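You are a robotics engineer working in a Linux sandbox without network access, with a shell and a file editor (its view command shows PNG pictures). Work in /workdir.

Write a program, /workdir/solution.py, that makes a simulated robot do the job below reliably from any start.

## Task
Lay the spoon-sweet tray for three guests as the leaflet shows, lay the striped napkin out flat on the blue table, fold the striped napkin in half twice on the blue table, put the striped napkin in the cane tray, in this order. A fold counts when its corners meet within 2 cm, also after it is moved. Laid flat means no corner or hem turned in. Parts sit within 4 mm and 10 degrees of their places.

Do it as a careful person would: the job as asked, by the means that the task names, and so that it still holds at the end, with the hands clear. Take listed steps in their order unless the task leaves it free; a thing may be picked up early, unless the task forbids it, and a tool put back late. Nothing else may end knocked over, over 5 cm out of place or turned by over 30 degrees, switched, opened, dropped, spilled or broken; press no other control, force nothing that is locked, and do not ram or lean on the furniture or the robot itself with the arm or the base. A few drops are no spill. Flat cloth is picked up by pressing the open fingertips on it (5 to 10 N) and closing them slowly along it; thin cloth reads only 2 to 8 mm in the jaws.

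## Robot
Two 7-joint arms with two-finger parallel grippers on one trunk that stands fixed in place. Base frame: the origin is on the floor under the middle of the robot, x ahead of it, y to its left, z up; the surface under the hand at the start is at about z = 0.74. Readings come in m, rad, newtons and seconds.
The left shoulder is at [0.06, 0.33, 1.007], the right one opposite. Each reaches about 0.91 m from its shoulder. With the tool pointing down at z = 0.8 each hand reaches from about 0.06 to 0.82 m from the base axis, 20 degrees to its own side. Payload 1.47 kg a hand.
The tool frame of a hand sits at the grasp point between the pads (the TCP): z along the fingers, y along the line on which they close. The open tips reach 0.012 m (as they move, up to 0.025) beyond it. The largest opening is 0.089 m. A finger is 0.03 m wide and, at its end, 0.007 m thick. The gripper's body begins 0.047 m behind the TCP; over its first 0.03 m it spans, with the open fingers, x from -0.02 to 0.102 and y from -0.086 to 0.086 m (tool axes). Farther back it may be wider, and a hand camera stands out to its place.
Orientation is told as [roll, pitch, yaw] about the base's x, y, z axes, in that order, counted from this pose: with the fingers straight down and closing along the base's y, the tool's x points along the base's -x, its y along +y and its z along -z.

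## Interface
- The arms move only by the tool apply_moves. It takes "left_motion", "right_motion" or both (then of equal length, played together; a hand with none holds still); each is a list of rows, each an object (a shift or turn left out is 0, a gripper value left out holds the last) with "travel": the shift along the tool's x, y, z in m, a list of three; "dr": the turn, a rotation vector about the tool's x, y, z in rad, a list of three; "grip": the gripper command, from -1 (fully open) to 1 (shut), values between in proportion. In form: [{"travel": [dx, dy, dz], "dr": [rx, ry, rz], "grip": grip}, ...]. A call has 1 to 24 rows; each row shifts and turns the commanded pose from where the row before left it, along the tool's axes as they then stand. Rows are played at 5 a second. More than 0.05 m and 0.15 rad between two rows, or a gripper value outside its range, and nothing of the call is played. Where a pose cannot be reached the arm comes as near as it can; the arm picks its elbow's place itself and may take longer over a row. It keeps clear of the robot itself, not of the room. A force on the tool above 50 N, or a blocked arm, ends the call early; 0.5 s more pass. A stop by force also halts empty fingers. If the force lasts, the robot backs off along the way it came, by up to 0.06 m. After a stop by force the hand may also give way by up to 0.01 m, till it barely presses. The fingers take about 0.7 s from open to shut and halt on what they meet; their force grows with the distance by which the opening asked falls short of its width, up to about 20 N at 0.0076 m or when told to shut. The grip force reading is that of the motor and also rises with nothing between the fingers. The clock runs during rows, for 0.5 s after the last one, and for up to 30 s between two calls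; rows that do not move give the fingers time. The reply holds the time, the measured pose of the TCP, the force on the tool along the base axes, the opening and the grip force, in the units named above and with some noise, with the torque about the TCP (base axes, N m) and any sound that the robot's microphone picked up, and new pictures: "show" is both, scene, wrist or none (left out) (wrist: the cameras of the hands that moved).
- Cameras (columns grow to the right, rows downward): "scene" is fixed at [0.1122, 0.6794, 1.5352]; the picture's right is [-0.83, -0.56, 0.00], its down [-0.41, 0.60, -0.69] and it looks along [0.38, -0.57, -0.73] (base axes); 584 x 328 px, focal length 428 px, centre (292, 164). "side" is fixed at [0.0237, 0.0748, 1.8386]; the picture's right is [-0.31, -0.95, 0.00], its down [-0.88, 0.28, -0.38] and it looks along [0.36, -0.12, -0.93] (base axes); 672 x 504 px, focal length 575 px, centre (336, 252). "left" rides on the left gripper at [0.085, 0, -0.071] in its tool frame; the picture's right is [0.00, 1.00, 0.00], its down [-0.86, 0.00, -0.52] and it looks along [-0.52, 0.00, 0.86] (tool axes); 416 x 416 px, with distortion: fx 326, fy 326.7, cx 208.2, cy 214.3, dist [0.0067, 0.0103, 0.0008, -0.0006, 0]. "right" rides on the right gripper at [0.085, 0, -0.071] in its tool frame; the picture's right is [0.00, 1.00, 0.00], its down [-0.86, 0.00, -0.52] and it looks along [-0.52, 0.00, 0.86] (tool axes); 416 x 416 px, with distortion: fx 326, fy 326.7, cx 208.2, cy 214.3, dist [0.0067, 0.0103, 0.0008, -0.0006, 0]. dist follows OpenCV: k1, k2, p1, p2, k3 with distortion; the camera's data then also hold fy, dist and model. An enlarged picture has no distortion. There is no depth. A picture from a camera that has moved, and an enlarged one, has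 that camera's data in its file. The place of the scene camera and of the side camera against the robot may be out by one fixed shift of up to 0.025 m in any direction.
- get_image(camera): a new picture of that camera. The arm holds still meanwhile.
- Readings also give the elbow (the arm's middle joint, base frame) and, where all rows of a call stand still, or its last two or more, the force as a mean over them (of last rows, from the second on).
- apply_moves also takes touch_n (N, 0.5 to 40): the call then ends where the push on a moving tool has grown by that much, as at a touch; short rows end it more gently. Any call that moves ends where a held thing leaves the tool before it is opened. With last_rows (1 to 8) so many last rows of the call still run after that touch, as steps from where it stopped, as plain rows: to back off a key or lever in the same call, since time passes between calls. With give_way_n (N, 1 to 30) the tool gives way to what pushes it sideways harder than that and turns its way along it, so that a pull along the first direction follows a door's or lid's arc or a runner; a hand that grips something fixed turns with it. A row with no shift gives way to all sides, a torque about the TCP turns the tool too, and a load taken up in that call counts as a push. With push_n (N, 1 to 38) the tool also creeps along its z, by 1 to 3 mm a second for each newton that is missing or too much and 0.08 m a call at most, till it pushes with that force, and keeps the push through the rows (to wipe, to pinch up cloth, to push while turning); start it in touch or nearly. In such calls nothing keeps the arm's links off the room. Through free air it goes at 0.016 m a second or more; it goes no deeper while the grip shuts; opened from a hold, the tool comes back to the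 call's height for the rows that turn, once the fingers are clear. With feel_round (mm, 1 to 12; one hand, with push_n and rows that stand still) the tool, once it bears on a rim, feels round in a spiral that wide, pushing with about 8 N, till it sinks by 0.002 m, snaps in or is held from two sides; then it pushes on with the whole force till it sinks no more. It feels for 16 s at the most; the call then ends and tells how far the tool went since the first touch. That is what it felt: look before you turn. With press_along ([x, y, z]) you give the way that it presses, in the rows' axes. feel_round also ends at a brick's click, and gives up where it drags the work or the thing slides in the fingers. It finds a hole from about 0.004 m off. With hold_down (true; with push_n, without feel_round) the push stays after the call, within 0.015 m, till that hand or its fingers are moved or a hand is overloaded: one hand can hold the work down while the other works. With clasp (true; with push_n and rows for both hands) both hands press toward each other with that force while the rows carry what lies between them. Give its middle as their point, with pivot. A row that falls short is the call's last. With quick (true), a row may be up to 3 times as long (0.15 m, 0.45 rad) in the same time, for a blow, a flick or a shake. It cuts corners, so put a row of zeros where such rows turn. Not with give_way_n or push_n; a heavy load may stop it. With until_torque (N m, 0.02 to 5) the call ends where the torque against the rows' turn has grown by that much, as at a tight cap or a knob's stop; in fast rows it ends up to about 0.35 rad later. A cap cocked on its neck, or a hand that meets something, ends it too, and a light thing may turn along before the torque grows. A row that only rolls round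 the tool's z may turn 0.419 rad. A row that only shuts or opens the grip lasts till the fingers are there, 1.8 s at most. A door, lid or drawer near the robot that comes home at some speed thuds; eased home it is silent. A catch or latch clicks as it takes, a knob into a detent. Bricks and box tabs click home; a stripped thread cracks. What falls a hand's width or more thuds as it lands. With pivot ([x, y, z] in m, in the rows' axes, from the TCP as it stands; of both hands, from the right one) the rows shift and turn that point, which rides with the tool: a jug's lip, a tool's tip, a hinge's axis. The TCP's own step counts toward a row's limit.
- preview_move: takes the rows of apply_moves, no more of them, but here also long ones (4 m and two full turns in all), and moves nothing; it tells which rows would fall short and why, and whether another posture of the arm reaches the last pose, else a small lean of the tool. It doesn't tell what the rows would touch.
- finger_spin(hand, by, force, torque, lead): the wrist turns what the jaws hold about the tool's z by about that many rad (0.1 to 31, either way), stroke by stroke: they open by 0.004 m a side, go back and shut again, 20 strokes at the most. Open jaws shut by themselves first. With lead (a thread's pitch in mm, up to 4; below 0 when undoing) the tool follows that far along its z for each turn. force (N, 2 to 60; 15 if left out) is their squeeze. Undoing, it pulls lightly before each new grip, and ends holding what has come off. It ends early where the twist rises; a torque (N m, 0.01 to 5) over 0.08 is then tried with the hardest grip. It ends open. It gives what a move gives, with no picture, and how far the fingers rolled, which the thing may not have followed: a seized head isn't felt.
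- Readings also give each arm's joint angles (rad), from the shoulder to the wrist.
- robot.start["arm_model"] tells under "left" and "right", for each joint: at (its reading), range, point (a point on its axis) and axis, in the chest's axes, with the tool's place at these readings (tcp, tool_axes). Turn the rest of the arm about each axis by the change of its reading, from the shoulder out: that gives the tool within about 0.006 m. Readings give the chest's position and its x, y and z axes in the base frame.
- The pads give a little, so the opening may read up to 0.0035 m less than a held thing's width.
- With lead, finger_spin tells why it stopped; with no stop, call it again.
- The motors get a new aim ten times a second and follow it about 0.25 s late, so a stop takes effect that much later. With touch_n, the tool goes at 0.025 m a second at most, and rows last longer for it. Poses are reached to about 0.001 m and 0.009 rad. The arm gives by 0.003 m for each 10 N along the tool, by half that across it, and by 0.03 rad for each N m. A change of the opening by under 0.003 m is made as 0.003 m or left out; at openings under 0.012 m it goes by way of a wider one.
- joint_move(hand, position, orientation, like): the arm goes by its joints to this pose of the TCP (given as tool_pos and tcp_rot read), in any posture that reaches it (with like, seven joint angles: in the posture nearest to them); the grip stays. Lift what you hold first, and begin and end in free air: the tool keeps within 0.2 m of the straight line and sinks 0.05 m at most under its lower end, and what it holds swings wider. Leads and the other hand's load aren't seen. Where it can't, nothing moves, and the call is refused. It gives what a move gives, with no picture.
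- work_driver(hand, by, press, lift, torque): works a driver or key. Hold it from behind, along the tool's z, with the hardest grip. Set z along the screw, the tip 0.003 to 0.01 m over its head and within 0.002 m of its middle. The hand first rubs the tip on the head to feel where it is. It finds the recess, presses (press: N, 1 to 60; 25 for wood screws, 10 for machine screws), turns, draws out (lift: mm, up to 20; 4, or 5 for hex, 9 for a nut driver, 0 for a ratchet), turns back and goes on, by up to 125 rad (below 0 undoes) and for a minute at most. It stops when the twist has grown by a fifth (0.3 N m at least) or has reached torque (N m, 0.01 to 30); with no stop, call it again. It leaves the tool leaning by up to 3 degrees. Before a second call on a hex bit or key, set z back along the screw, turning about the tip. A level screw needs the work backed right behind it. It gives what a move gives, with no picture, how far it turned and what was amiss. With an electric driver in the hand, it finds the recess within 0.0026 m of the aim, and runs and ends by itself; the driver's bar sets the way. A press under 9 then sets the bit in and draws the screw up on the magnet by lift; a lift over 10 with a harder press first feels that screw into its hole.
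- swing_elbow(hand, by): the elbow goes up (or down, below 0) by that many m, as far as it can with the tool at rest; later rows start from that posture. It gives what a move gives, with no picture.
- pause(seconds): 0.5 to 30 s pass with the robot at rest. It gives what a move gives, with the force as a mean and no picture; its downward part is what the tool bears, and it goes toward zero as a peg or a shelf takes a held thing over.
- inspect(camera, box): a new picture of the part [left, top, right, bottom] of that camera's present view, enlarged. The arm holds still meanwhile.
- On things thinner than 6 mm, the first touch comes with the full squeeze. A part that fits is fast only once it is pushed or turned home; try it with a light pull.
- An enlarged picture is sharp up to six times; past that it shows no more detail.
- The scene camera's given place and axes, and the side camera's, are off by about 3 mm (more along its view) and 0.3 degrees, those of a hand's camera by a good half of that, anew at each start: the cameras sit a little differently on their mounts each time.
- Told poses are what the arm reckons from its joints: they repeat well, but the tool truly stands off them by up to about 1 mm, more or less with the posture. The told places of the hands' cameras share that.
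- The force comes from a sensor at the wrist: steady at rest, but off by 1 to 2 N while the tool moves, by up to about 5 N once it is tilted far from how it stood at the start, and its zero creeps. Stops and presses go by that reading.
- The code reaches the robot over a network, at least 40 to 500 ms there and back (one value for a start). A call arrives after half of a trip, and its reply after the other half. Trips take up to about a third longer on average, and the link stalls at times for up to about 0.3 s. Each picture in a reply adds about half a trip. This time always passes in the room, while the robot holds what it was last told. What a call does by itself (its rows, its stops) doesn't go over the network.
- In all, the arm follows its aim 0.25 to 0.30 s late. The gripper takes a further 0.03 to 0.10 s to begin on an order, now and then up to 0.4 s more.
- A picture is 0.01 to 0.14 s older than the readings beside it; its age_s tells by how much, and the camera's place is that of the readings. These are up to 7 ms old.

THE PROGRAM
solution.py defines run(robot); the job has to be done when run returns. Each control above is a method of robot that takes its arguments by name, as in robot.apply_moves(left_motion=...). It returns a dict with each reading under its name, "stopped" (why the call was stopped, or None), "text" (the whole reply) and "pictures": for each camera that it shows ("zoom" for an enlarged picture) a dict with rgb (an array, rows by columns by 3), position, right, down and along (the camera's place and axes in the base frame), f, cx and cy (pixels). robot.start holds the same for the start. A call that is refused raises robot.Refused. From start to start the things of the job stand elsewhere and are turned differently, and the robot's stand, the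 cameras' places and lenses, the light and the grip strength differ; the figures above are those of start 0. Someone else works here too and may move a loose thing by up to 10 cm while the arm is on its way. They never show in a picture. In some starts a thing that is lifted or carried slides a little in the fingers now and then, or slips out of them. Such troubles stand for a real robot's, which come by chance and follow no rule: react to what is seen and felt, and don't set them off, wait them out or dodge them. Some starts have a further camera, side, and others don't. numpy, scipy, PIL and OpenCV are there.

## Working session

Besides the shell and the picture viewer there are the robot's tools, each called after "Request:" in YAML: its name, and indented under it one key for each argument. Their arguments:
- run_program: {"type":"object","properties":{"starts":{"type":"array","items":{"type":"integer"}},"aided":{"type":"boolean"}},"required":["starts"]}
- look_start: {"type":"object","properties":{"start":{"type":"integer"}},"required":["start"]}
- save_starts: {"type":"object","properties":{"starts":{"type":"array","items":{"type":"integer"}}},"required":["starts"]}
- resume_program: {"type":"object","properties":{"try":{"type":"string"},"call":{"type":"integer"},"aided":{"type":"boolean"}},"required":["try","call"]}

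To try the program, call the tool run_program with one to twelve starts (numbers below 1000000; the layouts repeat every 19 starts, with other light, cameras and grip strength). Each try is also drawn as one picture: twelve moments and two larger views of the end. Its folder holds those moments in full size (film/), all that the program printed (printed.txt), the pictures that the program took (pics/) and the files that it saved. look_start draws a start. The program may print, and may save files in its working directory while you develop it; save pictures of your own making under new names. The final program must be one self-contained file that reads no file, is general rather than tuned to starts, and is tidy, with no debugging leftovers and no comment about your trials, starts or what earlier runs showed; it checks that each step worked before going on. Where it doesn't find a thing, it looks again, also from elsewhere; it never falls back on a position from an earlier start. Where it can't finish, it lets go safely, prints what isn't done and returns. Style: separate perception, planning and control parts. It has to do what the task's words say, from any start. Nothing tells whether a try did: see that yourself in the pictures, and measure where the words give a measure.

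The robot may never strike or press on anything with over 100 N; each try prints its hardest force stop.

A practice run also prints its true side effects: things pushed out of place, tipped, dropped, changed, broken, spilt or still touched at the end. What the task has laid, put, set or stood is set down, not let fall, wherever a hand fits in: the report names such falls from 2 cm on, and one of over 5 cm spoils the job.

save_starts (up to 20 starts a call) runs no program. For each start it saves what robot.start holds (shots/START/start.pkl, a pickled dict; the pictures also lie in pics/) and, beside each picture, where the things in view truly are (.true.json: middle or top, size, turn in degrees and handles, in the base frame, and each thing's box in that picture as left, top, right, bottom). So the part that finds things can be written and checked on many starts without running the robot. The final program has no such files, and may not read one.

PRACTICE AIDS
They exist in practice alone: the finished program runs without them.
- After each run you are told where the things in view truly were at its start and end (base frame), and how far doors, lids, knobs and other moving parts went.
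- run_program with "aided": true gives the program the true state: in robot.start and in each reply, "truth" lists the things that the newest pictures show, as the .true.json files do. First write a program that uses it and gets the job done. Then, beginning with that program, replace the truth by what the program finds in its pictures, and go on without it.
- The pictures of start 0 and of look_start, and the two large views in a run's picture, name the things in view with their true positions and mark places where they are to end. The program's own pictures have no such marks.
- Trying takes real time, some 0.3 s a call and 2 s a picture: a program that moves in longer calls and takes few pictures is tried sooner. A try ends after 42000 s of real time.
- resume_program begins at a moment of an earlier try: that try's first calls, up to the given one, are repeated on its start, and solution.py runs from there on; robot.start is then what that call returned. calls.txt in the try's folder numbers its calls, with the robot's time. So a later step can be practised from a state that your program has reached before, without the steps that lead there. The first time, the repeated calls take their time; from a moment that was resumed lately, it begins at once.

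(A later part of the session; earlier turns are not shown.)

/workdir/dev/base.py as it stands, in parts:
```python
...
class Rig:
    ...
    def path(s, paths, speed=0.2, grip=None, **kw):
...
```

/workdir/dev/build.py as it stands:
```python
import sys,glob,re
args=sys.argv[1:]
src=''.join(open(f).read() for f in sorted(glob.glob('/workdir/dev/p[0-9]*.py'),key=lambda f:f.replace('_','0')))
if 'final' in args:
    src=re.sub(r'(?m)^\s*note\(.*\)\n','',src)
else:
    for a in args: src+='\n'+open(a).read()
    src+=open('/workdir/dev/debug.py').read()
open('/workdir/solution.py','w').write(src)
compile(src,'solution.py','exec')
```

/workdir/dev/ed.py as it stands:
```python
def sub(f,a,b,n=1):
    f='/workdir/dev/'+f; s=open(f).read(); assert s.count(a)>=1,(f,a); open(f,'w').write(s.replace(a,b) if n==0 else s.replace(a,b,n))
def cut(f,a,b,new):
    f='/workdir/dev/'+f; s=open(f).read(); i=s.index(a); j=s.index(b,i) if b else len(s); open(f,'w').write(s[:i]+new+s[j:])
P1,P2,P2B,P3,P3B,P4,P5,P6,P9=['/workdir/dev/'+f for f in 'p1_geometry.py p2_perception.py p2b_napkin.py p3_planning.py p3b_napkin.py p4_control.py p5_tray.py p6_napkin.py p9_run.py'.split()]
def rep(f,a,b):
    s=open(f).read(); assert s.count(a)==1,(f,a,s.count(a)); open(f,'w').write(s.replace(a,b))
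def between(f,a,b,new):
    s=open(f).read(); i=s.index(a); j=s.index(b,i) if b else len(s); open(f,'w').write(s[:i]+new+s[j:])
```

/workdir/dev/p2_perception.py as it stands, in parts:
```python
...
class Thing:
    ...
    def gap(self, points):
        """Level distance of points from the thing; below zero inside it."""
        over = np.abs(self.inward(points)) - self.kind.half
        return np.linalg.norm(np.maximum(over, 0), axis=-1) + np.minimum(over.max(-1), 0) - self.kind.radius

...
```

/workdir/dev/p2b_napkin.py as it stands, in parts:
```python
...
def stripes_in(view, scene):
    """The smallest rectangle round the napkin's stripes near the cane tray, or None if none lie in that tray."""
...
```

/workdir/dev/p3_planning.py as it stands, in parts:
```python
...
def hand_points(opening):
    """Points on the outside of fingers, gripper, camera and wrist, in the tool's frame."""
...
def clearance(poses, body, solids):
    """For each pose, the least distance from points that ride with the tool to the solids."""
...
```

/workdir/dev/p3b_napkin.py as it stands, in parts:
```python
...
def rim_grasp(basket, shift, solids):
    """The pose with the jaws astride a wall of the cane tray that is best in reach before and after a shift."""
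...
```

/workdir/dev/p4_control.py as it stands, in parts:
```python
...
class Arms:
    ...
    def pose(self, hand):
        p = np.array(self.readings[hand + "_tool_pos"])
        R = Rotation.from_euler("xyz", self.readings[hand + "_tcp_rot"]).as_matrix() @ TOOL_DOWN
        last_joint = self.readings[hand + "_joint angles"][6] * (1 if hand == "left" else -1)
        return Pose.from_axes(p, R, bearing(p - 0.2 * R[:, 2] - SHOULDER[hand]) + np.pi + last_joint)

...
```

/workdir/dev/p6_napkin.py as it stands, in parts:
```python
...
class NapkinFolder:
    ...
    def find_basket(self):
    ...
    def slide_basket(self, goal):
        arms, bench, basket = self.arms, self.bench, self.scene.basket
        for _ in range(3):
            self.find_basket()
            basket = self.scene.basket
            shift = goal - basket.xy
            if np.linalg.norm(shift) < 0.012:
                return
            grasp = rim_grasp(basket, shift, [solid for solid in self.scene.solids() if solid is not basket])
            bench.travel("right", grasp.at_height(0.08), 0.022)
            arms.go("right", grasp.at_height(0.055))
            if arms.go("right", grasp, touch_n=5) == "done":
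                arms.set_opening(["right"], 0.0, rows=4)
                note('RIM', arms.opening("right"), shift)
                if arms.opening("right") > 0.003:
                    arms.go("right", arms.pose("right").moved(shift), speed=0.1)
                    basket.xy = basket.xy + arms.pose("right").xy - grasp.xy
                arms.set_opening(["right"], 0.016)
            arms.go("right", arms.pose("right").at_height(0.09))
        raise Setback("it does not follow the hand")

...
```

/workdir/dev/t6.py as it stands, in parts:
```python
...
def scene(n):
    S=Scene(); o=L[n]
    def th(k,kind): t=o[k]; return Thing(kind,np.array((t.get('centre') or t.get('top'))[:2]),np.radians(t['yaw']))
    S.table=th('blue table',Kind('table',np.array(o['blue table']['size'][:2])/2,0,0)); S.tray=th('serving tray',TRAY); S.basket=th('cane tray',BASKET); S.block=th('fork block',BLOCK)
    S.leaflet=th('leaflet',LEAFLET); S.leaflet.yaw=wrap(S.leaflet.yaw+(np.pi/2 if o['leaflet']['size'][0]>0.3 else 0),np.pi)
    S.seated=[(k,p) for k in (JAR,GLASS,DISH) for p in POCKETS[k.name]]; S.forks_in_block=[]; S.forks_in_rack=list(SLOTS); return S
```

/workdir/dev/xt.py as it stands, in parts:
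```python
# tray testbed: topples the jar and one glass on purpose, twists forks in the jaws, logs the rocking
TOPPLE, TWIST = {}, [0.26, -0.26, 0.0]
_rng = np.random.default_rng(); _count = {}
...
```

```bash
cd /workdir/dev; cat p2b_napkin.py; cat xl.py xk.py
```

```text
NAPKIN_SIDE = 0.27
NAPKIN = Kind("napkin", (NAPKIN_SIDE / 2, NAPKIN_SIDE / 2), 0.0, 0.002, period=np.pi / 2)
SHORTEST_SIDES = np.array([(0.264, 0.264), (0.122, 0.255), (0.12, 0.12)])
LONGEST_SIDES = np.array([(0.29, 0.29), (0.15, 0.292), (0.152, 0.158)])
DEEPEST_FLAWS = (0.0068, 0.016, 0.016)
STRIPE_FROM_HEM = {True: 0.0445, False: 0.032}
REDNESS = np.array([1.0, -1.0, 0.0])


def is_cloth(colour):
    return colour @ WARMTH > 0.3


@dataclass
class Tip:
    """A place where the napkin's outline juts out: the way it points, the angle that the outline turns by,
    and how much it looks like one of the napkin's own corners."""
    xy: np.ndarray
    outward: np.ndarray
    turn: float
    likeness: float


@dataclass
class Flaw:
    """A place on the napkin's proper outline, and how far inside of it the cloth ends."""
    xy: np.ndarray
    outward: np.ndarray
    depth: float


class Cloth:
    """The napkin as views from above show it: the patch of warm colour on the table that has the most red in it."""

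    def __init__(self, views, grid, scene):
        self.grid, self.view = grid, views[0]
        in_picture = colour_field(views, grid, 0.001, lambda colour: 1) > 0
        views = [view.without(scene.solids()) for view in views]
        warm = colour_field(views, grid, 0.001, is_cloth) * (scene.table.gap(grid.xy) < -0.002)
        self.red = colour_field(views, grid, 0.001, lambda colour: np.clip((colour @ REDNESS - 0.5) / 0.4, 0, 1))
        labels, count = ndimage.label(ndimage.binary_opening(warm > 0.5, iterations=2))
        reds = ndimage.sum_labels(self.red, labels, np.arange(1, count + 2))
        self.mask = ndimage.binary_fill_holes(labels == reds.argmax() + 1)
        self.share = self.mask.sum() * (grid.cell / NAPKIN_SIDE) ** 2
        self.found = self.share > 0.08
        self.whole = self.found and in_picture[ndimage.binary_dilation(self.mask, iterations=3)].all()
        self.inside = (ndimage.distance_transform_edt(self.mask) - ndimage.distance_transform_edt(~self.mask)) * grid.cell
        if self.found:
            self.centre = grid.xy[self.mask].mean(0)
            self.outline = grid.xy[self.mask & ~ndimage.binary_erosion(self.mask)]

    def box(self):
        return box_round(self.outline)

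    def corners(self):
        """The outline's four outermost points, counterclockwise."""
        ways = heading(self.box().yaw + (np.arange(4) + 0.5) * np.pi / 2)
        return self.outline[(self.outline @ ways).argmax(0)]

    def tips(self):
        """The places that stay outermost over a wide range of directions, counterclockwise."""
        ways = heading(np.arange(120) * np.pi / 60)
        outermost, tips = self.outline[(self.outline @ ways).argmax(0)], []
        close = np.linalg.norm(outermost[:, None] - outermost, axis=-1) < 0.008
        while close.sum(1).max() >= 8:
            group = close[close.sum(1).argmax()].copy()
            outward = unit(ways[:, group].sum(1))
            xy = self.outline[(self.outline @ outward).argmax()]
            tips.append(Tip(xy, outward, group.sum() * np.pi / 60, self.corner_likeness(xy)))
            close[group] = close[:, group] = False
        return sorted(tips, key=lambda tip: bearing(tip.outward))

    def corner_likeness(self, xy):
        """How well two hems at a right angle, with the first stripe at its proper distance, fit at a point."""
        spots = xy + patch((-0.002, 0, 0.002), (-0.002, 0, 0.002))
        angles, short, best = np.arange(0, 2 * np.pi, 0.06), np.linspace(0.003, 0.024, 6), 0.0
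        cloth, red = self.mask.astype(np.float32), self.red
        for red_hem, mirror in itertools.product((True, False), (1, -1)):
            stripe = STRIPE_FROM_HEM[red_hem]
            long = np.linspace(0.003, stripe + 0.005, 10)
            tests = [(1 - cloth, patch(short - 0.004, (-0.003, -0.007))), (1 - cloth, patch((-0.003, -0.007), long - 0.004)),
                     (cloth, patch(short, 0.002)), (cloth, patch(0.002, long)),
                     (cloth - red, patch(short[:4], np.linspace(0.008, stripe - 0.01, 4))),
                     (red, patch(short[:4], (stripe - 0.003, stripe + 0.003))),
                     (0.3 + 0.7 * red if red_hem else 1 - red, patch(short, 0.0015))]
            axes = np.stack([heading(angles).T, mirror * heading(angles + np.pi / 2).T], 1)
            shares = [self.grid.read(layer, spots[:, None, None] + points @ axes).mean(-1) for layer, points in tests]
            best = max(best, np.prod(shares, 0).max())
        return best

    def frame(self):
        """The points where straight lines along the four sides meet."""
        corners, lines = self.corners(), []
        for a, b in zip(corners, np.roll(corners, -1, 0)):
            along, across = ((self.outline - a) @ turn2(bearing(b - a))).T
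            on_side = (np.abs(along - dist(a, b) / 2) < 0.43 * dist(a, b) + 0.002) & (np.abs(across) < 0.05)
            along, across = np.append(along[on_side], (0, 1e-3 + dist(a, b))), np.append(across[on_side], (0, 0))
            slope, offset = 0.0, np.median(across)
            for _ in range(6):
                slope, offset = np.polyfit(along, across, 1, w=1 / np.hypot(1, (across - slope * along - offset) / 0.002))
            normal = turn2(bearing(b - a)) @ (-slope, 1)
            lines.append((*normal, normal @ a + offset))
        pairs = [np.array([lines[k - 1], lines[k]]) for k in range(4)]
        return np.array([np.linalg.lstsq(pair[:, :2], pair[:, 2], rcond=None)[0] for pair in pairs])

    def flaw(self):
        """The place where the napkin falls shortest of its frame."""
        frame = self.frame()
        spots = np.vstack(np.linspace(frame, np.roll(frame, 1, 0), 40))
        worst = spots[self.grid.read(self.inside, spots).argmin()]
        ranges = np.linalg.norm(self.outline - worst, axis=1)
        near = self.outline[ranges < 1.15 * ranges.min() + 1e-4].mean(0)
        return Flaw(worst, unit(unit(worst - near) + unit(worst - self.centre)), -self.grid.read(self.inside, worst))

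    def diagonal(self, about):
        """The way of the diagonal that runs nearest to a given way."""
        return about + wrap(self.box().yaw + np.pi / 4 - about, np.pi / 2)

    def has_size(self, folds, slack=0.0):
        """Whether the sides are as long as those of the napkin folded so many times."""
        framed, outer = (np.sort(np.linalg.norm(four - np.roll(four, 1, 0), axis=1)) for four in (self.frame(), self.corners()))
        return ((framed > SHORTEST_SIDES[folds].repeat(2) - slack).all()
                and (np.maximum(framed, outer) < LONGEST_SIDES[folds].repeat(2) + slack).all())

    def lies_folded(self, folds, slack=0.0):
        """Whether the outline is that of the napkin folded so many times, with no corner or hem turned in."""
        return self.has_size(folds, slack) and self.flaw().depth < DEEPEST_FLAWS[folds] + slack

    def same_as(self, other):
        return other is not None and np.abs(other.grid.read(other.inside, self.outline)).mean() < 0.004

    def agrees_with(self, view, scene):
        """Whether a closer view still shows the napkin's edge where it was."""
        colour, seen = view.without(scene.solids()).sample(lifted(self.grid.xy, 0.001))
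        band = seen & (np.abs(np.abs(self.inside) - 0.012) < 0.005) & (scene.table.gap(self.grid.xy) < -0.005)
        return band.sum() < 300 or (is_cloth(colour) == self.mask)[band].mean() > (0.85 if self.share > 0.9 else 0.72)


def edge_error(view, table, near):
    """How much farther out than it is thought to be a view shows the table's edge round a point of it."""
    grid = Grid.around(near, 0.16, 0.001)
    top = ndimage.binary_opening(colour_field([view], grid, 0.0, is_table) > 0.5, iterations=2)
    gap = table.gap(grid.xy)
    outermost = np.where(top & (gap < 0.015), gap, -1.0).max(0)
    found = outermost[(outermost > -0.012) & (table.gap(grid.xy[-1]) < -0.02)]
    return float(np.median(found)) if len(found) > 30 else 0.0


def stripes_in(view, scene):
    """The smallest rectangle round the napkin's stripes near the cane tray, or None if none lie in that tray."""
    grid = Grid.around(scene.basket.xy, 0.16, 0.001)
    view = view.without([solid for solid in scene.solids() if solid is not scene.basket])
    red = grid.xy[ndimage.binary_opening(colour_field([view], grid, 0.01, lambda colour: colour @ REDNESS > 1.0) > 0.5, iterations=2)]
    if (scene.basket.gap(red) < -0.01).sum() > 200:
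        return box_round(red)


def lies_stowed(stripes, basket):
    return (stripes is not None and basket.gap(stripes.corners()).max() < 0.0
            and 0.028 < min(stripes.kind.half) and abs(max(stripes.kind.half) - NAPKIN_SIDE / 4) < 0.011)
def restore(robot, name):
    import os, pickle
    B = Bench(robot); B.arms.rest(); f = '/workdir/dev/state_%s.pk' % name
    if os.path.exists(f):
        st = pickle.load(open(f, 'rb')); B.scene.napkin = st.pop('napkin')
        for k, v in st.items():
            kind = {'table': None, 'tray': TRAY, 'block': BLOCK, 'basket': BASKET, 'leaflet': LEAFLET}[k]
            setattr(B.scene, k, Thing(kind or Kind('table', v[2], 0, 0), v[0], v[1]))
    else:
        B.survey(); pickle.dump(dict({k: (t.xy, t.yaw, t.kind.half) for k in ('table', 'tray', 'block', 'basket', 'leaflet') for t in [getattr(B.scene, k)]}, napkin=B.scene.napkin), open(f, 'wb'))
    return B
def corners(robot): return np.array([t for t in robot.truth if t['name'] == 'striped napkin'][0]['own_corners'])
def _truth(self, tag):
    r = self.arms.robot; A = self.arms
    tips = np.array([A.pose(h).p + TIP_LENGTH * A.pose(h).R[:, 2] for h in HANDS])
    r.get_image(camera='right')
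    t = [t for t in r.truth or [] if t['name'] == 'striped napkin']
    note('STAGE', tag, r.n, str(dict(tips=np.round(tips, 4).tolist(), C=t[0]['own_corners'] if t else None, w=[A.opening(h) for h in HANDS])))
def show(F, tag):
    r = F.arms.robot; r.get_image(camera='right'); p = F.arms.pose('right')
    t = [t for t in r.truth or [] if t['name'] == 'striped napkin']
    if not t: return note('SNAP', tag, r.n, 'unseen')
    C = np.array(t[0]['own_corners']); w = F.arms.opening('right'); D = (C - p.p) @ p.R - (0, w / 2, tip_length(w))
    note('SNAP', tag, r.n, '|'.join('%4.0f %4.0f %4.0f' % tuple(-1000 * d[::-1]) for d in D), 'E%.0f' % (1000 * max(dist(u, v) for u in C for v in C)), 'w%.1f' % (1000 * w))
_trace, _fold0, _wuf = NapkinFolder.trace, NapkinFolder.fold, NapkinFolder.work_upper_finger
def _fold(self, cloth, folds):
    self.folding = True
    try: _fold0(self, cloth, folds)
    finally: self.folding = False
def _tr(self, carry, lines, speed=0.15):
    if getattr(self, 'folding', 0):
        note('LANDING', {7: "edge", 9: "slot"}.get(len(carry.down), 'table'))
        _trace(self, carry, carry.up, speed); _truth(self, 'H')
        if 0: pass
        else: _trace(self, carry, carry.down, speed)
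    else: _trace(self, carry, lines, speed)
def _w(self, opening, rows):
    _wuf(self, opening, rows)
    if not opening: show(self, 'shut')
NapkinFolder.fold, NapkinFolder.trace, NapkinFolder.work_upper_finger = _fold, _tr, _w
LIMIT = 42 * 60
TRAY_TOO = False
_view = NapkinFolder.view
def _timed_view(self):
    if _time.time() - _T0 > LIMIT: raise Trouble('time')
    return _view(self)
NapkinFolder.view = _timed_view
_lay = NapkinFolder.lay_in_basket
def _lay2(self):
    _lay(self); self.find_basket(); show(self, 'laid')
NapkinFolder.lay_in_basket = _lay2
def run(robot):
    OPT.update(rounds=90, again=True)
    B = Bench(robot); B.survey()
    if TRAY_TOO:
        try: TrayLayer(B).lay()
        except Trouble as t: note('TROUBLE', t)
    note('TRAY DONE', robot.n, 'edge', near_edge(B.scene.table, -0.2)); robot.tag = 'cloth'
    try: NapkinFolder(B).tidy_away()
    except Trouble as t: note('TROUBLE', t)
    for hand in HANDS: B.park(hand)
```

```bash
cd /workdir/dev; cat p3b_napkin.py
```

```text
FINGERTIP = patch(np.linspace(-0.014, 0.014, 15), np.linspace(0.0005, 0.0065, 4))
STOW_OPENING = 0.06
PRESS_OPENING = 0.07
WIPE_OPENINGS = np.linspace(0.01, 0.066, 12)
TIP_LENGTH = 0.025
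LEAN = 0.5
SCOOP_YAW, SCOOP_LEAN, SCOOP_OPENING, OVERHANG = 0.45, 0.9, 0.085, 0.044
HALF_DIAGONAL = NAPKIN_SIDE / 4 * np.sqrt(2)
HANGING_DIAGONAL = 0.166


@dataclass
class Style:
    """A way to pinch: a light push well inside the edge takes the top layer alone, a firm one takes all.
    `cover` is the share of each fingertip that lies on the cloth; `turn` turns the jaws from across a hem to along it."""
    opening: float
    push: float
    cover: float = 1.0
    inset: float = 0.0
    turn: float = 0.0


PLAIN = Style(0.038, 6, 0.55)
OTHER_STYLES = [Style(0.038, 3, inset=0.004), Style(0.038, 4, 0.5, turn=np.pi / 2), PLAIN,
                Style(0.044, 3, inset=0.025), Style(0.05, 7, inset=0.012)]
FOLD_STYLES = [Style(0.037, 7, inset=0.008), Style(0.044, 8, inset=0.008)]
CLAMP_OPENING, WIDER_TO_SPREAD = 0.064, 0.016
FOUR_LAYERS = (0.00235, 0.006)


def plan_site(table, solids):
    """Where the napkin can lie flat with room round it and in reach of both hands."""
    ground, grid = Grid((0.05, -0.75), (0.95, 0.55), 0.002), Grid((0.3, -0.5), (0.7, 0.3), 0.004)
    free = 0.01 - table.gap(ground.xy)
    for solid in solids:
        free = np.minimum(free, solid.gap(ground.xy) - 0.2 * np.clip(solid.lift + solid.kind.height - 0.04, 0, 0.12))
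    steps, best = np.linspace(-0.5, 0.5, 14) * NAPKIN_SIDE, None
    for yaw in np.arange(-0.4, 0.7, 0.05):
        site = Thing(NAPKIN, np.zeros(2), yaw)
        room = ground.read(free, grid.xy[:, :, None] + site.outward(patch(steps, steps))).min(-1)
        reach = np.ones(grid.shape)
        for hand, end in itertools.product(HANDS, (-1, 1)):
            out = np.linalg.norm(grid.xy + site.outward((end * 0.13, SIDE[hand] * 0.12)) - SHOULDER[hand][:2], axis=-1)
            reach = np.minimum(reach, np.minimum(0.70 - out, out - 0.24))
        merit = np.minimum(room, 0.03) + 0.05 * room + 0.2 * np.minimum(reach, 0.1) + np.minimum(reach, 0.02) - 0.02 * abs(yaw)
        cell = np.unravel_index(merit.argmax(), grid.shape)
        if best is None or merit[cell] > best[0]:
            best = merit[cell], Thing(NAPKIN, grid.xy[cell], yaw)
    return best[1]


def overview_pose(hand, spot, distance, turn=0.0):
    """A pose that looks straight down on a spot, or at a slant where that is out of reach."""
    yaw = bearing(spot - SHOULDER[hand][:2]) + np.pi + turn
    poses = [viewing_pose(lifted(spot, 0), distance, yaw, slant, 0.1) for slant in (0.1, 0.0, 0.2, -0.1, 0.3, -0.2, -0.35)]
    return max(poses, key=lambda pose: min(reach_margin(hand, pose), 0.02))


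def plan_pivot(site, solids):
    """The spot near the site where the napkin has room to turn round."""
    spots = site.xy + patch(*[np.arange(-0.08, 0.081, 0.004)] * 2)
    room = np.min([solid.gap(spots) for solid in solids], 0) - NAPKIN_SIDE / np.sqrt(2)
    return spots[(np.minimum(room, 0.012) - 0.1 * np.linalg.norm(spots - site.xy, axis=1)).argmax()]


def folding_place(site):
    """Where the napkin is to lie between its folds: near its site, and well before the right shoulder."""
    return np.array([site.xy[0] - 0.02, np.clip(site.xy[1], -0.24, -0.17)])


def near_edge(table, y):
    """The point of the table's near edge at a y."""
    track = patch(np.arange(0, 0.7, 0.001), y)
    return track[np.argmax(table.gap(track) < 0)]


def has_drop(table):
    """Whether cloth can hang down between the table and the robot's stand."""
    return near_edge(table, -0.2)[0] > STAND_FRONT + 0.055


def scooping_place(table):
    """The point of the table's edge, beside the robot's stand, where a finger can get under the folded napkin."""
    return near_edge(table, STAND_END - 0.08)


def way_out(table):
    """The places, one after the other, by which the folded napkin's middle gets past the right shoulder
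    until its open corner juts out over the table's edge."""
    edge = scooping_place(table)
    x = max(edge[0] + 0.075, 0.32)
    return [np.array([x + 0.01, -0.27]), np.array([x, -0.42]), edge + (HALF_DIAGONAL + 0.004 - OVERHANG) * heading(SCOOP_YAW)]


def plan_shift(basket, site, pivot, table, solids):
    """The shortest way to slide the cane tray well clear of where the napkin is to lie, to turn, and to go out by."""
    shifts = [length * heading(angle) for length in np.arange(0, 0.45, 0.01) for angle in np.arange(-2.4, 0.8, 0.1)]
    stops = way_out(table)
    lane = np.vstack(np.linspace(stops[:-1], stops[1:], 6))

    def room(shift):
        halfway, end = (Thing(BASKET, basket.xy + part * shift, basket.yaw) for part in (0.5, 1.0))
        edge = np.vstack([halfway.corners(), end.corners()])
        return min(site.gap(end.corners()).min() - 0.07, end.gap(pivot) - NAPKIN_SIDE / np.sqrt(2) - 0.02,
                   end.gap(lane).min() - HALF_DIAGONAL - 0.02, 2 * (0.03 - table.gap(edge).max()),
                   0.66 - dist(end.xy, SHOULDER["right"][:2]), *(solid.gap(edge).min() - 0.01 for solid in solids), 0.0)

    return max(shifts, key=room)


def rim_grasp(basket, shift, solids):
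    """The pose with the jaws astride a wall of the cane tray that is best in reach before and after a shift."""
    def merit(pose):
        ends = [pose, pose.moved(shift)]
        return (min(*(reach_margin("right", end) for end in ends), 0.04) - 0.03 * abs(unit(pose.xy - basket.xy) @ turn2(np.pi / 2) @ unit(shift))
                + min(clearance(ends, hand_points(0.03), solids).min(), 0.02))

    return max((Pose(lifted(basket.xy + 0.092 * heading(wall), 0.037), wall + turn)
                for wall in basket.yaw + np.arange(4) * np.pi / 2 for turn in (-np.pi / 2, np.pi / 2)), key=merit)


def fingertips_at(hand, xy, height, yaw, lean):
    """The pose with the shut fingertips at a point, leaning along the arm as far as its reach asks for."""
    out, best = unit(xy - SHOULDER[hand][:2]), None
    for extra in sorted(np.linspace(-0.7, 0.7, 15), key=abs) if height > 0.03 else (0.0,):
        pose = Pose([0, 0, 0], yaw, lean + extra * out)
        pose = pose.at(lifted(xy, height) - TIP_LENGTH * pose.R[:, 2])
        margin = reach_margin(hand, pose)
        if best is None or margin > best[0]:
            best = margin, pose
        if margin > 0.008:
            break
    return best[1]


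@dataclass
class Line:
    """The level line between the hands' fingertips. Its yaw is the way ahead, with the left hand on the left;
    `tilt` leans the fingers that way, and `splay` toward each other. A line without span is one hand's place."""
    middle: np.ndarray
    yaw: float
    span: float
    height: float = 0.0
    tilt: float = 0.0
    splay: float = 0.0

    @staticmethod
    def between(left, right):
        return Line((left + right) / 2, bearing(left - right) - np.pi / 2, dist(left, right))

    def end(self, hand):
        return self.middle + SIDE[hand] * self.span / 2 * heading(self.yaw + np.pi / 2)

    def moved(self, ahead, height, tilt=0.0):
        return replace(self, middle=self.middle + ahead * heading(self.yaw), height=height, tilt=tilt)

    def lean(self, hand):
        return turn2(self.yaw) @ (self.tilt, -SIDE[hand] * self.splay)

    def pose(self, hand, turn):
        return fingertips_at(hand, self.end(hand), self.height, self.yaw + turn, self.lean(hand))


def hoist(first, last):
    """Lines that lead from the table up to where the cloth hangs, rising before they go across."""
    return [replace(first, middle=first.middle + (last.middle - first.middle) * t ** 1.5, yaw=first.yaw + (last.yaw - first.yaw) * t ** 1.5,
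                    height=first.height + (last.height - first.height) * np.sin(t * np.pi / 2), tilt=last.tilt * t ** 1.5)
            for t in np.linspace(0, 1, 7)[1:]]


def touching_down(last, way, length, run, dip=0.008):
    """The two lines between which hanging cloth first touches the table, while it is already on its way."""
    lower = last.moved(-way * (length - dip + run - 0.007), length - dip)
    return [lower.moved(-way * 2.3 * (dip + 0.014), length + 0.014), lower]


def drape(last, way, length, run, dip=0.008):
    """Lines along which cloth of a length, hanging from the hands, is drawn onto the table in the way ahead (1)
    or back (-1), and is drawn on by `run` to straighten it."""
    return touching_down(last, way, length, run, dip) + [
        last.moved(-way * 0.035, 0.035, last.tilt), last.moved(0, last.height + 0.012, last.tilt), last]


def over_edge(table, last, length, aside=0.0):
    """Lines along which cloth of a length is lowered beyond the table's near edge and drawn up over it.
    Its hem then never meets the table end on, and what was bent under is pulled straight.
    Where only a slot is left between the table and the robot's stand, the hem is dipped into that."""
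    yaw = last.yaw + wrap(table.yaw - last.yaw, np.pi / 2)
    track = last.middle - np.outer(np.arange(0, 0.6, 0.002), heading((yaw + last.yaw) / 2 + aside))
    edge, radius = replace(last, middle=track[np.argmax(table.gap(track) > 0)], yaw=yaw), length - 0.035
    if has_drop(table):
        entry, steps = edge, ((-0.025, 0.02), (-0.025, -0.035))
    else:
        entry = replace(edge, middle=np.array([STAND_FRONT + 0.009, last.span / 2 - 0.14]))
        steps = ((-0.036, 0.025), (-0.021, -0.008), (-0.001, -0.03), (0.035, -0.04))
    return [*(entry.moved(ahead, length + up, -LEAN) for ahead, up in steps),
            *(edge.moved(radius * np.sin(angle), radius * np.cos(angle), -LEAN) for angle in (0.4, 0.9)),
            last.moved(-0.035, 0.035, last.tilt), last.moved(0, last.height + 0.012, last.tilt), last]


def room_along(lines, solids):
    """The least distance from the solids of cloth that hangs or trails from a row of lines."""
    across = np.array([np.linspace(line.end("left"), line.end("right"), 10) for line in lines])
    return min(solid.gap(np.linspace(across[:-1], across[1:], 8)).min() for solid in solids)


def room_to_land(lines, solids):
    """The room that cloth has on the last stretch of its way, and before that, where it may brush the fork block."""
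    return min(room_along(lines[-5:], solids), room_along(lines, [solid for solid in solids if solid.kind is not BLOCK]) + 0.025)


@dataclass
class Pinch:
    """Where open jaws press on the cloth, and how the hand moves while they shut."""
    xy: np.ndarray
    closing: np.ndarray
    style: Style
    shift: np.ndarray = (0.0, 0.0)
    lean: np.ndarray = (0.0, 0.0)

    def pose(self, hand):
        return fingertips_at(hand, self.xy, 0.0, bearing(self.closing) + np.pi / 2, np.array(self.lean))

    def shift_to_open(self, hand, pose, wider):
        """How the hand moves from a pose while the jaws open again, wider than they were at first."""
        return -turn2(pose.yaw - self.pose(hand).yaw) @ self.shift * (1 + wider / self.style.opening)


def pinch_near(cloth, xy, closing, style):
    """The spot nearest to a point at which both open fingertips lie on the cloth."""
    spots = xy + patch(*[np.arange(-0.07, 0.07, 0.0015)] * 2)
    axes = np.array([turn2(np.pi / 2) @ closing, closing])
    tips = [spots[:, None] + side * (FINGERTIP + (0, style.opening / 2)) @ axes for side in (-1, 1)]
    covered = np.min([(cloth.grid.read(cloth.inside, tip) > style.inset).mean(1) for tip in tips], 0)
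    return spots[(np.linalg.norm(spots - xy, axis=1) + np.maximum(style.cover - covered, 0)).argmin()]


@dataclass
class Carry:
    """Cloth is pinched, taken up along some lines and laid down along others; `turns` are the tools' yaws on a line."""
    pinches: dict
    turns: dict
    up: list
    down: list
    margin: float

    def start_pose(self, hand):
        return self.pinches[hand].pose(hand)

    def poses(self, lines):
        return {hand: [line.pose(hand, turn) for line in lines] for hand, turn in self.turns.items()}


def plan_carry(pinches, first, up, down, solids):
    """Turns each tool the way round that leaves the most room to its joints, to the things about and to the other arm."""
    options, best = {hand: [] for hand in pinches}, None
    for (hand, pinch), sign in itertools.product(pinches.items(), (1, -1)):
        pinch = replace(pinch, closing=sign * pinch.closing)
        turn = bearing(pinch.closing) + np.pi / 2 - first.yaw
        poses = [pinch.pose(hand)] + [line.pose(hand, turn) for line in up + down]
        twists = np.array([arm_posture(hand, pose)[2] for pose in poses])
        swept = poses[:1] + [a.mix(b, t) for a, b in zip(poses, poses[1:]) for t in np.arange(1, 0, -0.03 / max(dist(a.p, b.p), 0.03))]
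        swept.append(poses[0].moved(pinch.shift))
        opened = poses[-1].moved(pinch.shift_to_open(hand, poses[-1], WIDER_TO_SPREAD))
        margin = min(*(reach_margin(hand, pose) for pose in poses), 2 - np.abs(np.diff(twists)).max(initial=0),
                     clearance(swept, hand_points(pinch.style.opening), solids).min() + 0.005,
                     clearance([opened], hand_points(pinch.style.opening + WIDER_TO_SPREAD), solids)[0] + 0.003)
        options[hand].append((pinch, turn, poses, margin, np.abs(twists - np.pi).max()))
    for choice in itertools.product(*options.values()):
        chosen, turns, tracks, margins, twists = zip(*choice)
        apart = [arms_apart(dict(zip(pinches, poses))) - 0.004 for poses in zip(*tracks) if len(poses) == 2]
        margin = min([*margins, *apart])
        merit = min(margin, 0.015) - 0.001 * sum(twists)
        if best is None or merit > best[0]:
            best = merit, Carry(dict(zip(pinches, chosen)), dict(zip(pinches, turns)), up, down, margin)
    return best[1]


def plan_tug(cloth, tip, style, hanging, site, solids):
    """One hand draws a tip of the napkin across its site: low over the table, or with a length of it hanging."""
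    across = turn2(np.pi / 2) @ tip.outward
    pinch, carries = Pinch(pinch_near(cloth, tip.xy, across, replace(style, cover=style.cover ** 2)), across, style), []
    first = Line(pinch.xy, bearing(tip.outward), 0.0)
    for swing, radius in itertools.product((1.1, 1.4, 0.7, 1.8, 0.0, -0.7, -1.4, -1.8, 2.4, -2.4), (0.14, 0.1)):
        last = Line(site.xy + radius * heading(first.yaw + swing), first.yaw + (1 if hanging else 0.6) * swing, 0.0, 0.006)
        down = drape(last, 1, hanging, 0.0) if hanging else [replace(last, height=0.025), last]
        up = hoist(first, down[0]) if hanging else [replace(first, height=0.025)]
        carries.append(plan_carry({"right": pinch}, first, up, down, solids))
        if carries[-1].margin > 0.008:
            break
    return max(carries, key=lambda carry: carry.margin)


def hem_pinches(cloth, hem, style):
    """Pinches that plough up the ends of a hem, the line that the hands then hold,
    the way ahead (1) or back (-1) that leads out of the napkin, and how much of it will hang."""
    way, pinches = -np.sign((cloth.centre - hem.middle) @ heading(hem.yaw)), {}
    for hand in HANDS:
        inward = -way * heading(hem.yaw + way * SIDE[hand] * style.turn)
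        pinches[hand] = Pinch(pinch_near(cloth, hem.end(hand), inward, style), inward, style, inward * style.opening / 2)
    first = Line.between(*(pinches[hand].xy + pinches[hand].shift for hand in HANDS))
    return pinches, first, way, NAPKIN_SIDE - style.opening * np.cos(style.turn) - style.inset - 0.005


def plan_spreading(cloth, left, right, style, site, table, solids):
    """Both hands take two tips, let the napkin hang from them, and draw it onto its site:
    over the table's edge if they hold its far side."""
    (pinches, first, way, hanging), carries = hem_pinches(cloth, Line.between(left.xy, right.xy), style), []
    last = Line(site.outward((way * (hanging - NAPKIN_SIDE / 2), 0)), first.yaw + wrap(site.yaw - first.yaw), first.span, 0.004)
    landings = [over_edge(table, last, hanging, aside) for aside in (0.0, -0.2, 0.2) if way > 0]
    landings += [drape(replace(last, middle=last.middle + aside * heading(last.yaw + np.pi / 2)), way, hanging, run)
                 for run, aside in ((0.04, 0.0), (0.02, 0.0), (0.0, 0.0), (0.0, 0.025))]
    for down in landings:
        widest = [replace(line, span=NAPKIN_SIDE + 0.006) for line in down]
        carries.append(plan_carry(pinches, first, hoist(first, down[0]), widest, solids))
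        if down[0].tilt:
            carries[-1].margin = min(carries[-1].margin, room_to_land(widest, solids))
        if carries[-1].margin > (0.002 if down[0].tilt else 0.008):
            break
    return max(carries, key=lambda carry: carry.margin)


@dataclass
class Stroke:
    """The poses through which one hand goes while its fingertips press on the napkin."""
    hand: str
    poses: list
    margin: float


def plan_wipe(flaw, solids):
    """As the jaws open, one finger keeps pressing on its spot and the other skims outward over a flaw."""
    anchor, wipes = lifted(flaw.xy - max(0.073, 2 * flaw.depth + 0.025) * flaw.outward, 0.001), []
    for hand, side in itertools.product(HANDS[::-1], (1, -1)):
        poses = []
        for opening in WIPE_OPENINGS:
            lean = flaw.outward * np.arcsin(0.0016 / (opening + 0.007))
            pose = Pose([0, 0, 0], bearing(side * flaw.outward) - np.pi / 2, lean)
            poses.append(pose.at(anchor - pose.R @ (0.0, -side * (opening / 2 + 0.007), tip_length(opening))))
        margin = min(*(room_alone(hand, pose.moved(up=up)) for pose in poses[::len(poses) - 1] for up in (0.0, 0.05)),
                     *(clearance([pose], hand_points(opening), solids)[0] for pose, opening in zip(poses, WIPE_OPENINGS)))
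        wipes.append(Stroke(hand, poses, margin))
    return max(wipes, key=lambda wipe: min(wipe.margin, 0.01))


def plan_sliding(stops, table, solids):
    """Open jaws press on the napkin's middle and take it through stops, each a place and the turn up to there."""
    strokes = []
    for hand, yaw in itertools.product(HANDS[::-1], np.arange(8) * np.pi / 4):
        poses = [Pose(lifted(xy, tip_length(PRESS_OPENING)), yaw + turned) for xy, turned in stops]
        twists = np.array([arm_posture(hand, pose)[2] for pose in poses])
        fingertips = poses[-1].xy + np.vstack([side * (FINGERTIP + (0, PRESS_OPENING / 2)) for side in (-1, 1)]) @ turn2(poses[-1].yaw).T
        strokes.append(Stroke(hand, poses, min(*(room_alone(hand, pose) for pose in poses), 2 - np.abs(np.diff(twists)).max(),
                                               clearance(poses, hand_points(PRESS_OPENING), solids).min(),
                                               0.005 - table.gap(fingertips).max())))
    return max(strokes, key=lambda stroke: min(stroke.margin, 0.02))


def turning_at(xy, turn):
    """Stops that turn the napkin on the spot."""
    return [(xy, turn * part) for part in np.linspace(0, 1, 8)]


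def edge_merit(cloth, a, b):
    """How likely two tips are the ends of one of the napkin's hems."""
    length, ahead = dist(a.xy, b.xy), turn2(np.pi / 2) @ unit(b.xy - a.xy)
    across = (cloth.outline - a.xy) @ ahead
    beyond = min(across.max(), -across.min())
    if length < 0.12:
        return -np.inf
    return (sum(tip.likeness + 0.5 * min(tip.turn, 1.4) for tip in (a, b)) - 25 * beyond
            - (20 if cloth.share > 0.8 else 6) * max(NAPKIN_SIDE - 0.005 - length, 0) - 30 * max(length - NAPKIN_SIDE - 0.012, 0))


def choose_spreading(cloth, shunned, style, site, table, solids):
    """The carry by the likeliest hem that both hands reach, rather one that ends at none of the shunned spots,
    and the turn of the napkin that would bring a much better hem to the front."""
    def merit(pair):
        return edge_merit(cloth, *pair) - 0.3 * sum(dist(tip.xy, spot) < 0.07 for spot in shunned for tip in pair)

    pairs = sorted((pair for pair in itertools.permutations(cloth.tips(), 2) if merit(pair) > -0.5), key=merit, reverse=True)
    if not pairs:
        return None, 0.0
    best = Line.between(*(tip.xy for tip in pairs[0]))
    turn = wrap(site.yaw - best.yaw - np.pi * ((cloth.centre - best.middle) @ heading(best.yaw) < 0)) if cloth.share > 0.7 else 0.0
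    for left, right in pairs:
        if abs(wrap(Line.between(left.xy, right.xy).yaw - site.yaw)) < 2.1:
            carry = plan_spreading(cloth, left, right, style, site, table, solids)
            note('EDGE', left, right, merit((left, right)), carry.margin, 'best', merit(pairs[0]))
            if carry.margin > -0.002:
                return carry, turn * (merit(pairs[0]) > merit((left, right)) + 0.25)
    return None, turn


def plan_flip(cloth, flaw, site, solids):
    """Both hands let the napkin hang by a hem far from a flaw, lay its lower part down on its face,
    and the rest back over that."""
    corners, carries = cloth.corners(), []
    hems = [Line.between(corners[k], corners[k - step]) for k in range(4) for step in (1, 3)]
    for hem, shift in itertools.product(hems, patch((0.0, -0.04, 0.04), (0.02, -0.01))):
        if dist(hem.middle, flaw.xy) > 0.22 and abs(wrap(hem.yaw - site.yaw)) < 2.2:
            pinches, first, way, hanging = hem_pinches(cloth, replace(hem, span=hem.span - 0.008), PLAIN)
            middle, upper = Line(site.outward(shift), first.yaw + wrap(site.yaw - first.yaw), first.span), hanging - 0.17
            turning = middle.moved(-way * 0.115, upper + 0.004)
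            down = touching_down(turning.moved(-way * upper, 0), -way, hanging, 0.04) + [
                turning, middle.moved(-way * 0.03, 0.03), middle.moved(0, 0.018), middle.moved(0, 0.008)]
            carries.append(plan_carry(pinches, first, hoist(first, down[0]), down, solids))
            if carries[-1].margin > 0.006:
                break
    return max(carries, key=lambda carry: carry.margin, default=None)


def fold_pinches(line, style):
    return {hand: Pinch(line.end(hand), heading(line.yaw), style, lean=line.lean(hand)) for hand in HANDS}


def held_line(line, style):
    """The stretch of a middle line that the fingertips hold; over a short one the hands lean apart."""
    return replace(line, span=line.span - 2 * style.inset, splay=0.06 * (line.span < 0.75 * NAPKIN_SIDE))


def middle_lines(cloth):
    """The lines that the napkin can be folded along, each both ways round, with the length of the halves."""
    corners = cloth.frame()
    middles = (corners + np.roll(corners, -1, 0)) / 2
    lines = [(Line.between(middles[k], middles[k - 2]), dist(middles[k - 1], middles[k - 3]) / 2) for k in range(4)]
    return [(line, length) for line, length in lines if line.span < 2.4 * length]


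def plan_fold(cloth, folds, site, table, solids):
    """Both hands pinch up the ends of the middle line that faces the robot best, let the halves hang together,
    and draw them onto the table: over its edge where there is room for that."""
    style, best = FOLD_STYLES[folds], None
    line, length = min(middle_lines(cloth), key=lambda option: abs(wrap(option[0].yaw - 0.2)))
    first, hanging = held_line(line, style), length - style.opening / 2
    options = itertools.product((True, False), (0.0, 0.25, 0.5), patch(np.arange(-0.09, 0.07, 0.03), np.arange(-0.06, 0.1, 0.03)))
    for by_edge, yaw, shift in sorted(options, key=lambda option: (not option[0], 2 * option[1] + 10 * np.linalg.norm(option[2]))):
        middle = Line(folding_place(site) + shift, first.yaw + wrap(yaw - first.yaw), first.span - 0.003, splay=first.splay)
        half = Thing(Kind("napkin", (length / 2, first.span / 2 + style.inset), 0.0, 0.0), middle.middle, middle.yaw)
        last = middle.moved(hanging - length / 2, 0.008, -LEAN)
        down = over_edge(table, last, hanging) if by_edge else drape(last, 1, hanging, 0.02)
        raised = replace(first, height=hanging + 0.055)
        up = [raised, *hoist(raised, replace(down[0], height=raised.height))[1::2]]
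        margin = min(-table.gap(half.corners()).max() - 0.01, room_to_land(up[1:] + down, solids) - 0.015,
                     *(solid.gap(half.corners()).min() - 0.01 for solid in solids))
        if best and margin <= best.margin:
            continue
        carry = plan_carry(fold_pinches(first, style), first, up, down, solids)
        carry.margin = min(carry.margin, margin)
        if best is None or carry.margin > best.margin:
            best = carry
        if best.margin > 0.003:
            break
    return best


def plan_ridge(carry, bound, loose, deeper):
    """The pose in which one hand props up its end of a middle line, and the other hand's pose astride
    the far end of the ridge that this raises."""
    start, end = carry.pinches[bound], carry.pinches[loose]
    way = unit(end.xy - start.xy)
    return (replace(start, lean=0.4 * way).pose(bound).moved(up=0.045 + 1.5 * deeper),
            replace(end, xy=end.xy - 0.012 * way, lean=-0.12 * way).pose(loose).moved(up=0.026 - deeper))


def scoop_pose(point, yaw, lean, opening=0.0):
    """The pose with the jaws one over the other, the lower fingertip at a point, and the fingers leaning the way of `yaw`."""
    pose = Pose([0, 0, 0], yaw + np.pi / 2, lean * heading(yaw))
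    return pose.at(point - pose.R @ (0.0, opening / 2, tip_length(opening)))


def plan_scoop(edge):
    """The way of the lower fingertip: down outside of a corner that juts out over a point of the table's edge,
    in under it, and up with it."""
    return [lifted(edge - out * heading(SCOOP_YAW), height) for out, height in
            ((0.066, 0.07), (0.066, -0.045), (0.015, -0.045), (0.018, -0.012), (0.012, 0.006))]


def plan_hoisting(grip, length):
    """Poses that lift a length of cloth by its corner without drawing it over the table's edge."""
    ahead = np.append(heading(SCOOP_YAW), 0.0)
    return [scoop_pose(grip + length * ((1 - np.cos(angle)) * ahead + (np.sin(angle) + 0.1 * angle ** 2) * UP),
                       SCOOP_YAW, SCOOP_LEAN * (1 - angle / 2)) for angle in np.linspace(0.3, 1.5, 5)]


def plan_stowing(length, basket, solids):
    """The napkin, hanging by its open corner, is laid on a corner of the cane tray's rim and drawn in along the diagonal."""
    strokes = []
    for yaw in basket.yaw + (np.arange(4) + 0.5) * np.pi / 2:
        ahead = np.append(heading(yaw), 0.0)
        rim, middle = lifted(basket.xy, basket.kind.height) + 0.126 * ahead, lifted(basket.xy, 0.0)
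        poses = [scoop_pose(rim + 0.012 * ahead + (length + up) * UP, yaw, 0.2) for up in (0.025, -0.012)]
        poses += [scoop_pose(rim + (length - 0.012) * (np.cos(angle) * UP - np.sin(angle) * ahead), yaw, 0.2 + 0.4 * angle)
                  for angle in (0.4, 0.8, 1.2)]
        poses += [scoop_pose(middle - (length - HALF_DIAGONAL - short) * ahead + height * UP, yaw, 0.75)
                  for short, height in ((0.018, 0.04), (0.004, 0.02))]
        twists = np.array([arm_posture("right", pose)[2] for pose in poses])
        strokes.append(Stroke("right", poses, min(*(room_alone("right", pose) for pose in poses), 2 - np.abs(np.diff(twists)).max(),
                                                  clearance(poses, hand_points(0.0), solids).min())))
    return max(strokes, key=lambda stroke: min(stroke.margin, 0.03) - 0.003 * abs(wrap(stroke.poses[0].yaw - np.pi / 2 - SCOOP_YAW)))


def plan_fetching(stripes, basket, site, solids):
    """One hand lifts the napkin out of the cane tray by any part, and draws it onto its site."""
    xy = basket.outward(np.clip(basket.inward(stripes.xy), -0.04, 0.04))
    first = Line(xy, bearing(site.xy - xy), 0.0)
    down = drape(Line(site.xy + 0.08 * heading(first.yaw), first.yaw, 0.0, 0.006), 1, 0.18, 0.0)
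    pinch = Pinch(xy, heading(basket.yaw), Style(0.05, 10))
    return plan_carry({"right": pinch}, first, [replace(first, height=0.25)], down, [solid for solid in solids if solid is not basket])
```

```bash
cd /workdir/dev; cat > /tmp/e.py <<'E'
import sys; sys.path.insert(0,'/workdir/dev')
from ed import *
rep(P3B,'''def rim_grasp(basket, shift, solids):
    """The pose with the jaws astride a wall of the cane tray that is best in reach before and after a shift."""''','''def rim_grasp(basket, shift, solids, stripes):
    """The pose with the jaws astride a wall of the cane tray that is best in reach before and after a shift,
    and clear of the napkin if that lies inside."""''')
rep(P3B,"min(clearance(ends, hand_points(0.03), solids).min(), 0.02))","min(clearance(ends, hand_points(0.03), solids).min(), 0.02) + (min(stripes.gap(pose.xy), 0.03) if stripes else 0))")
rep(P6,'''        arms, bench, basket = self.arms, self.bench, self.scene.basket
        for _ in range(3):
            self.find_basket()
            basket = self.scene.basket
''','''        arms, bench = self.arms, self.bench
        for _ in range(3):
            stripes, basket = stripes_in(self.find_basket(), self.scene), self.scene.basket
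''')
rep(P6,"if solid is not basket])\n            bench.travel","if solid is not basket], stripes)\n            bench.travel")
rep('/workdir/dev/xt.py',"[0.26, -0.26, 0.0]","[0.0, -0.26, 0.0]")
rep('/workdir/dev/xk.py',"LIMIT = 42 * 60\nTRAY_TOO = False","LIMIT = 58 * 60\nTRAY_TOO = True")
E
python3 /tmp/e.py; python3 build.py xl.py xt.py xk.py; OMP_NUM_THREADS=1 python3 mock.py 2>&1 | tail -5
```

```text
Traceback (most recent call last):
  File "/workdir/dev/mock.py", line 43, in <module>
    F.turn(c,3.0)
    ~~~~~~^^^^^^^
TypeError: NapkinFolder.turn() missing 1 required positional argument: 'goal'
```

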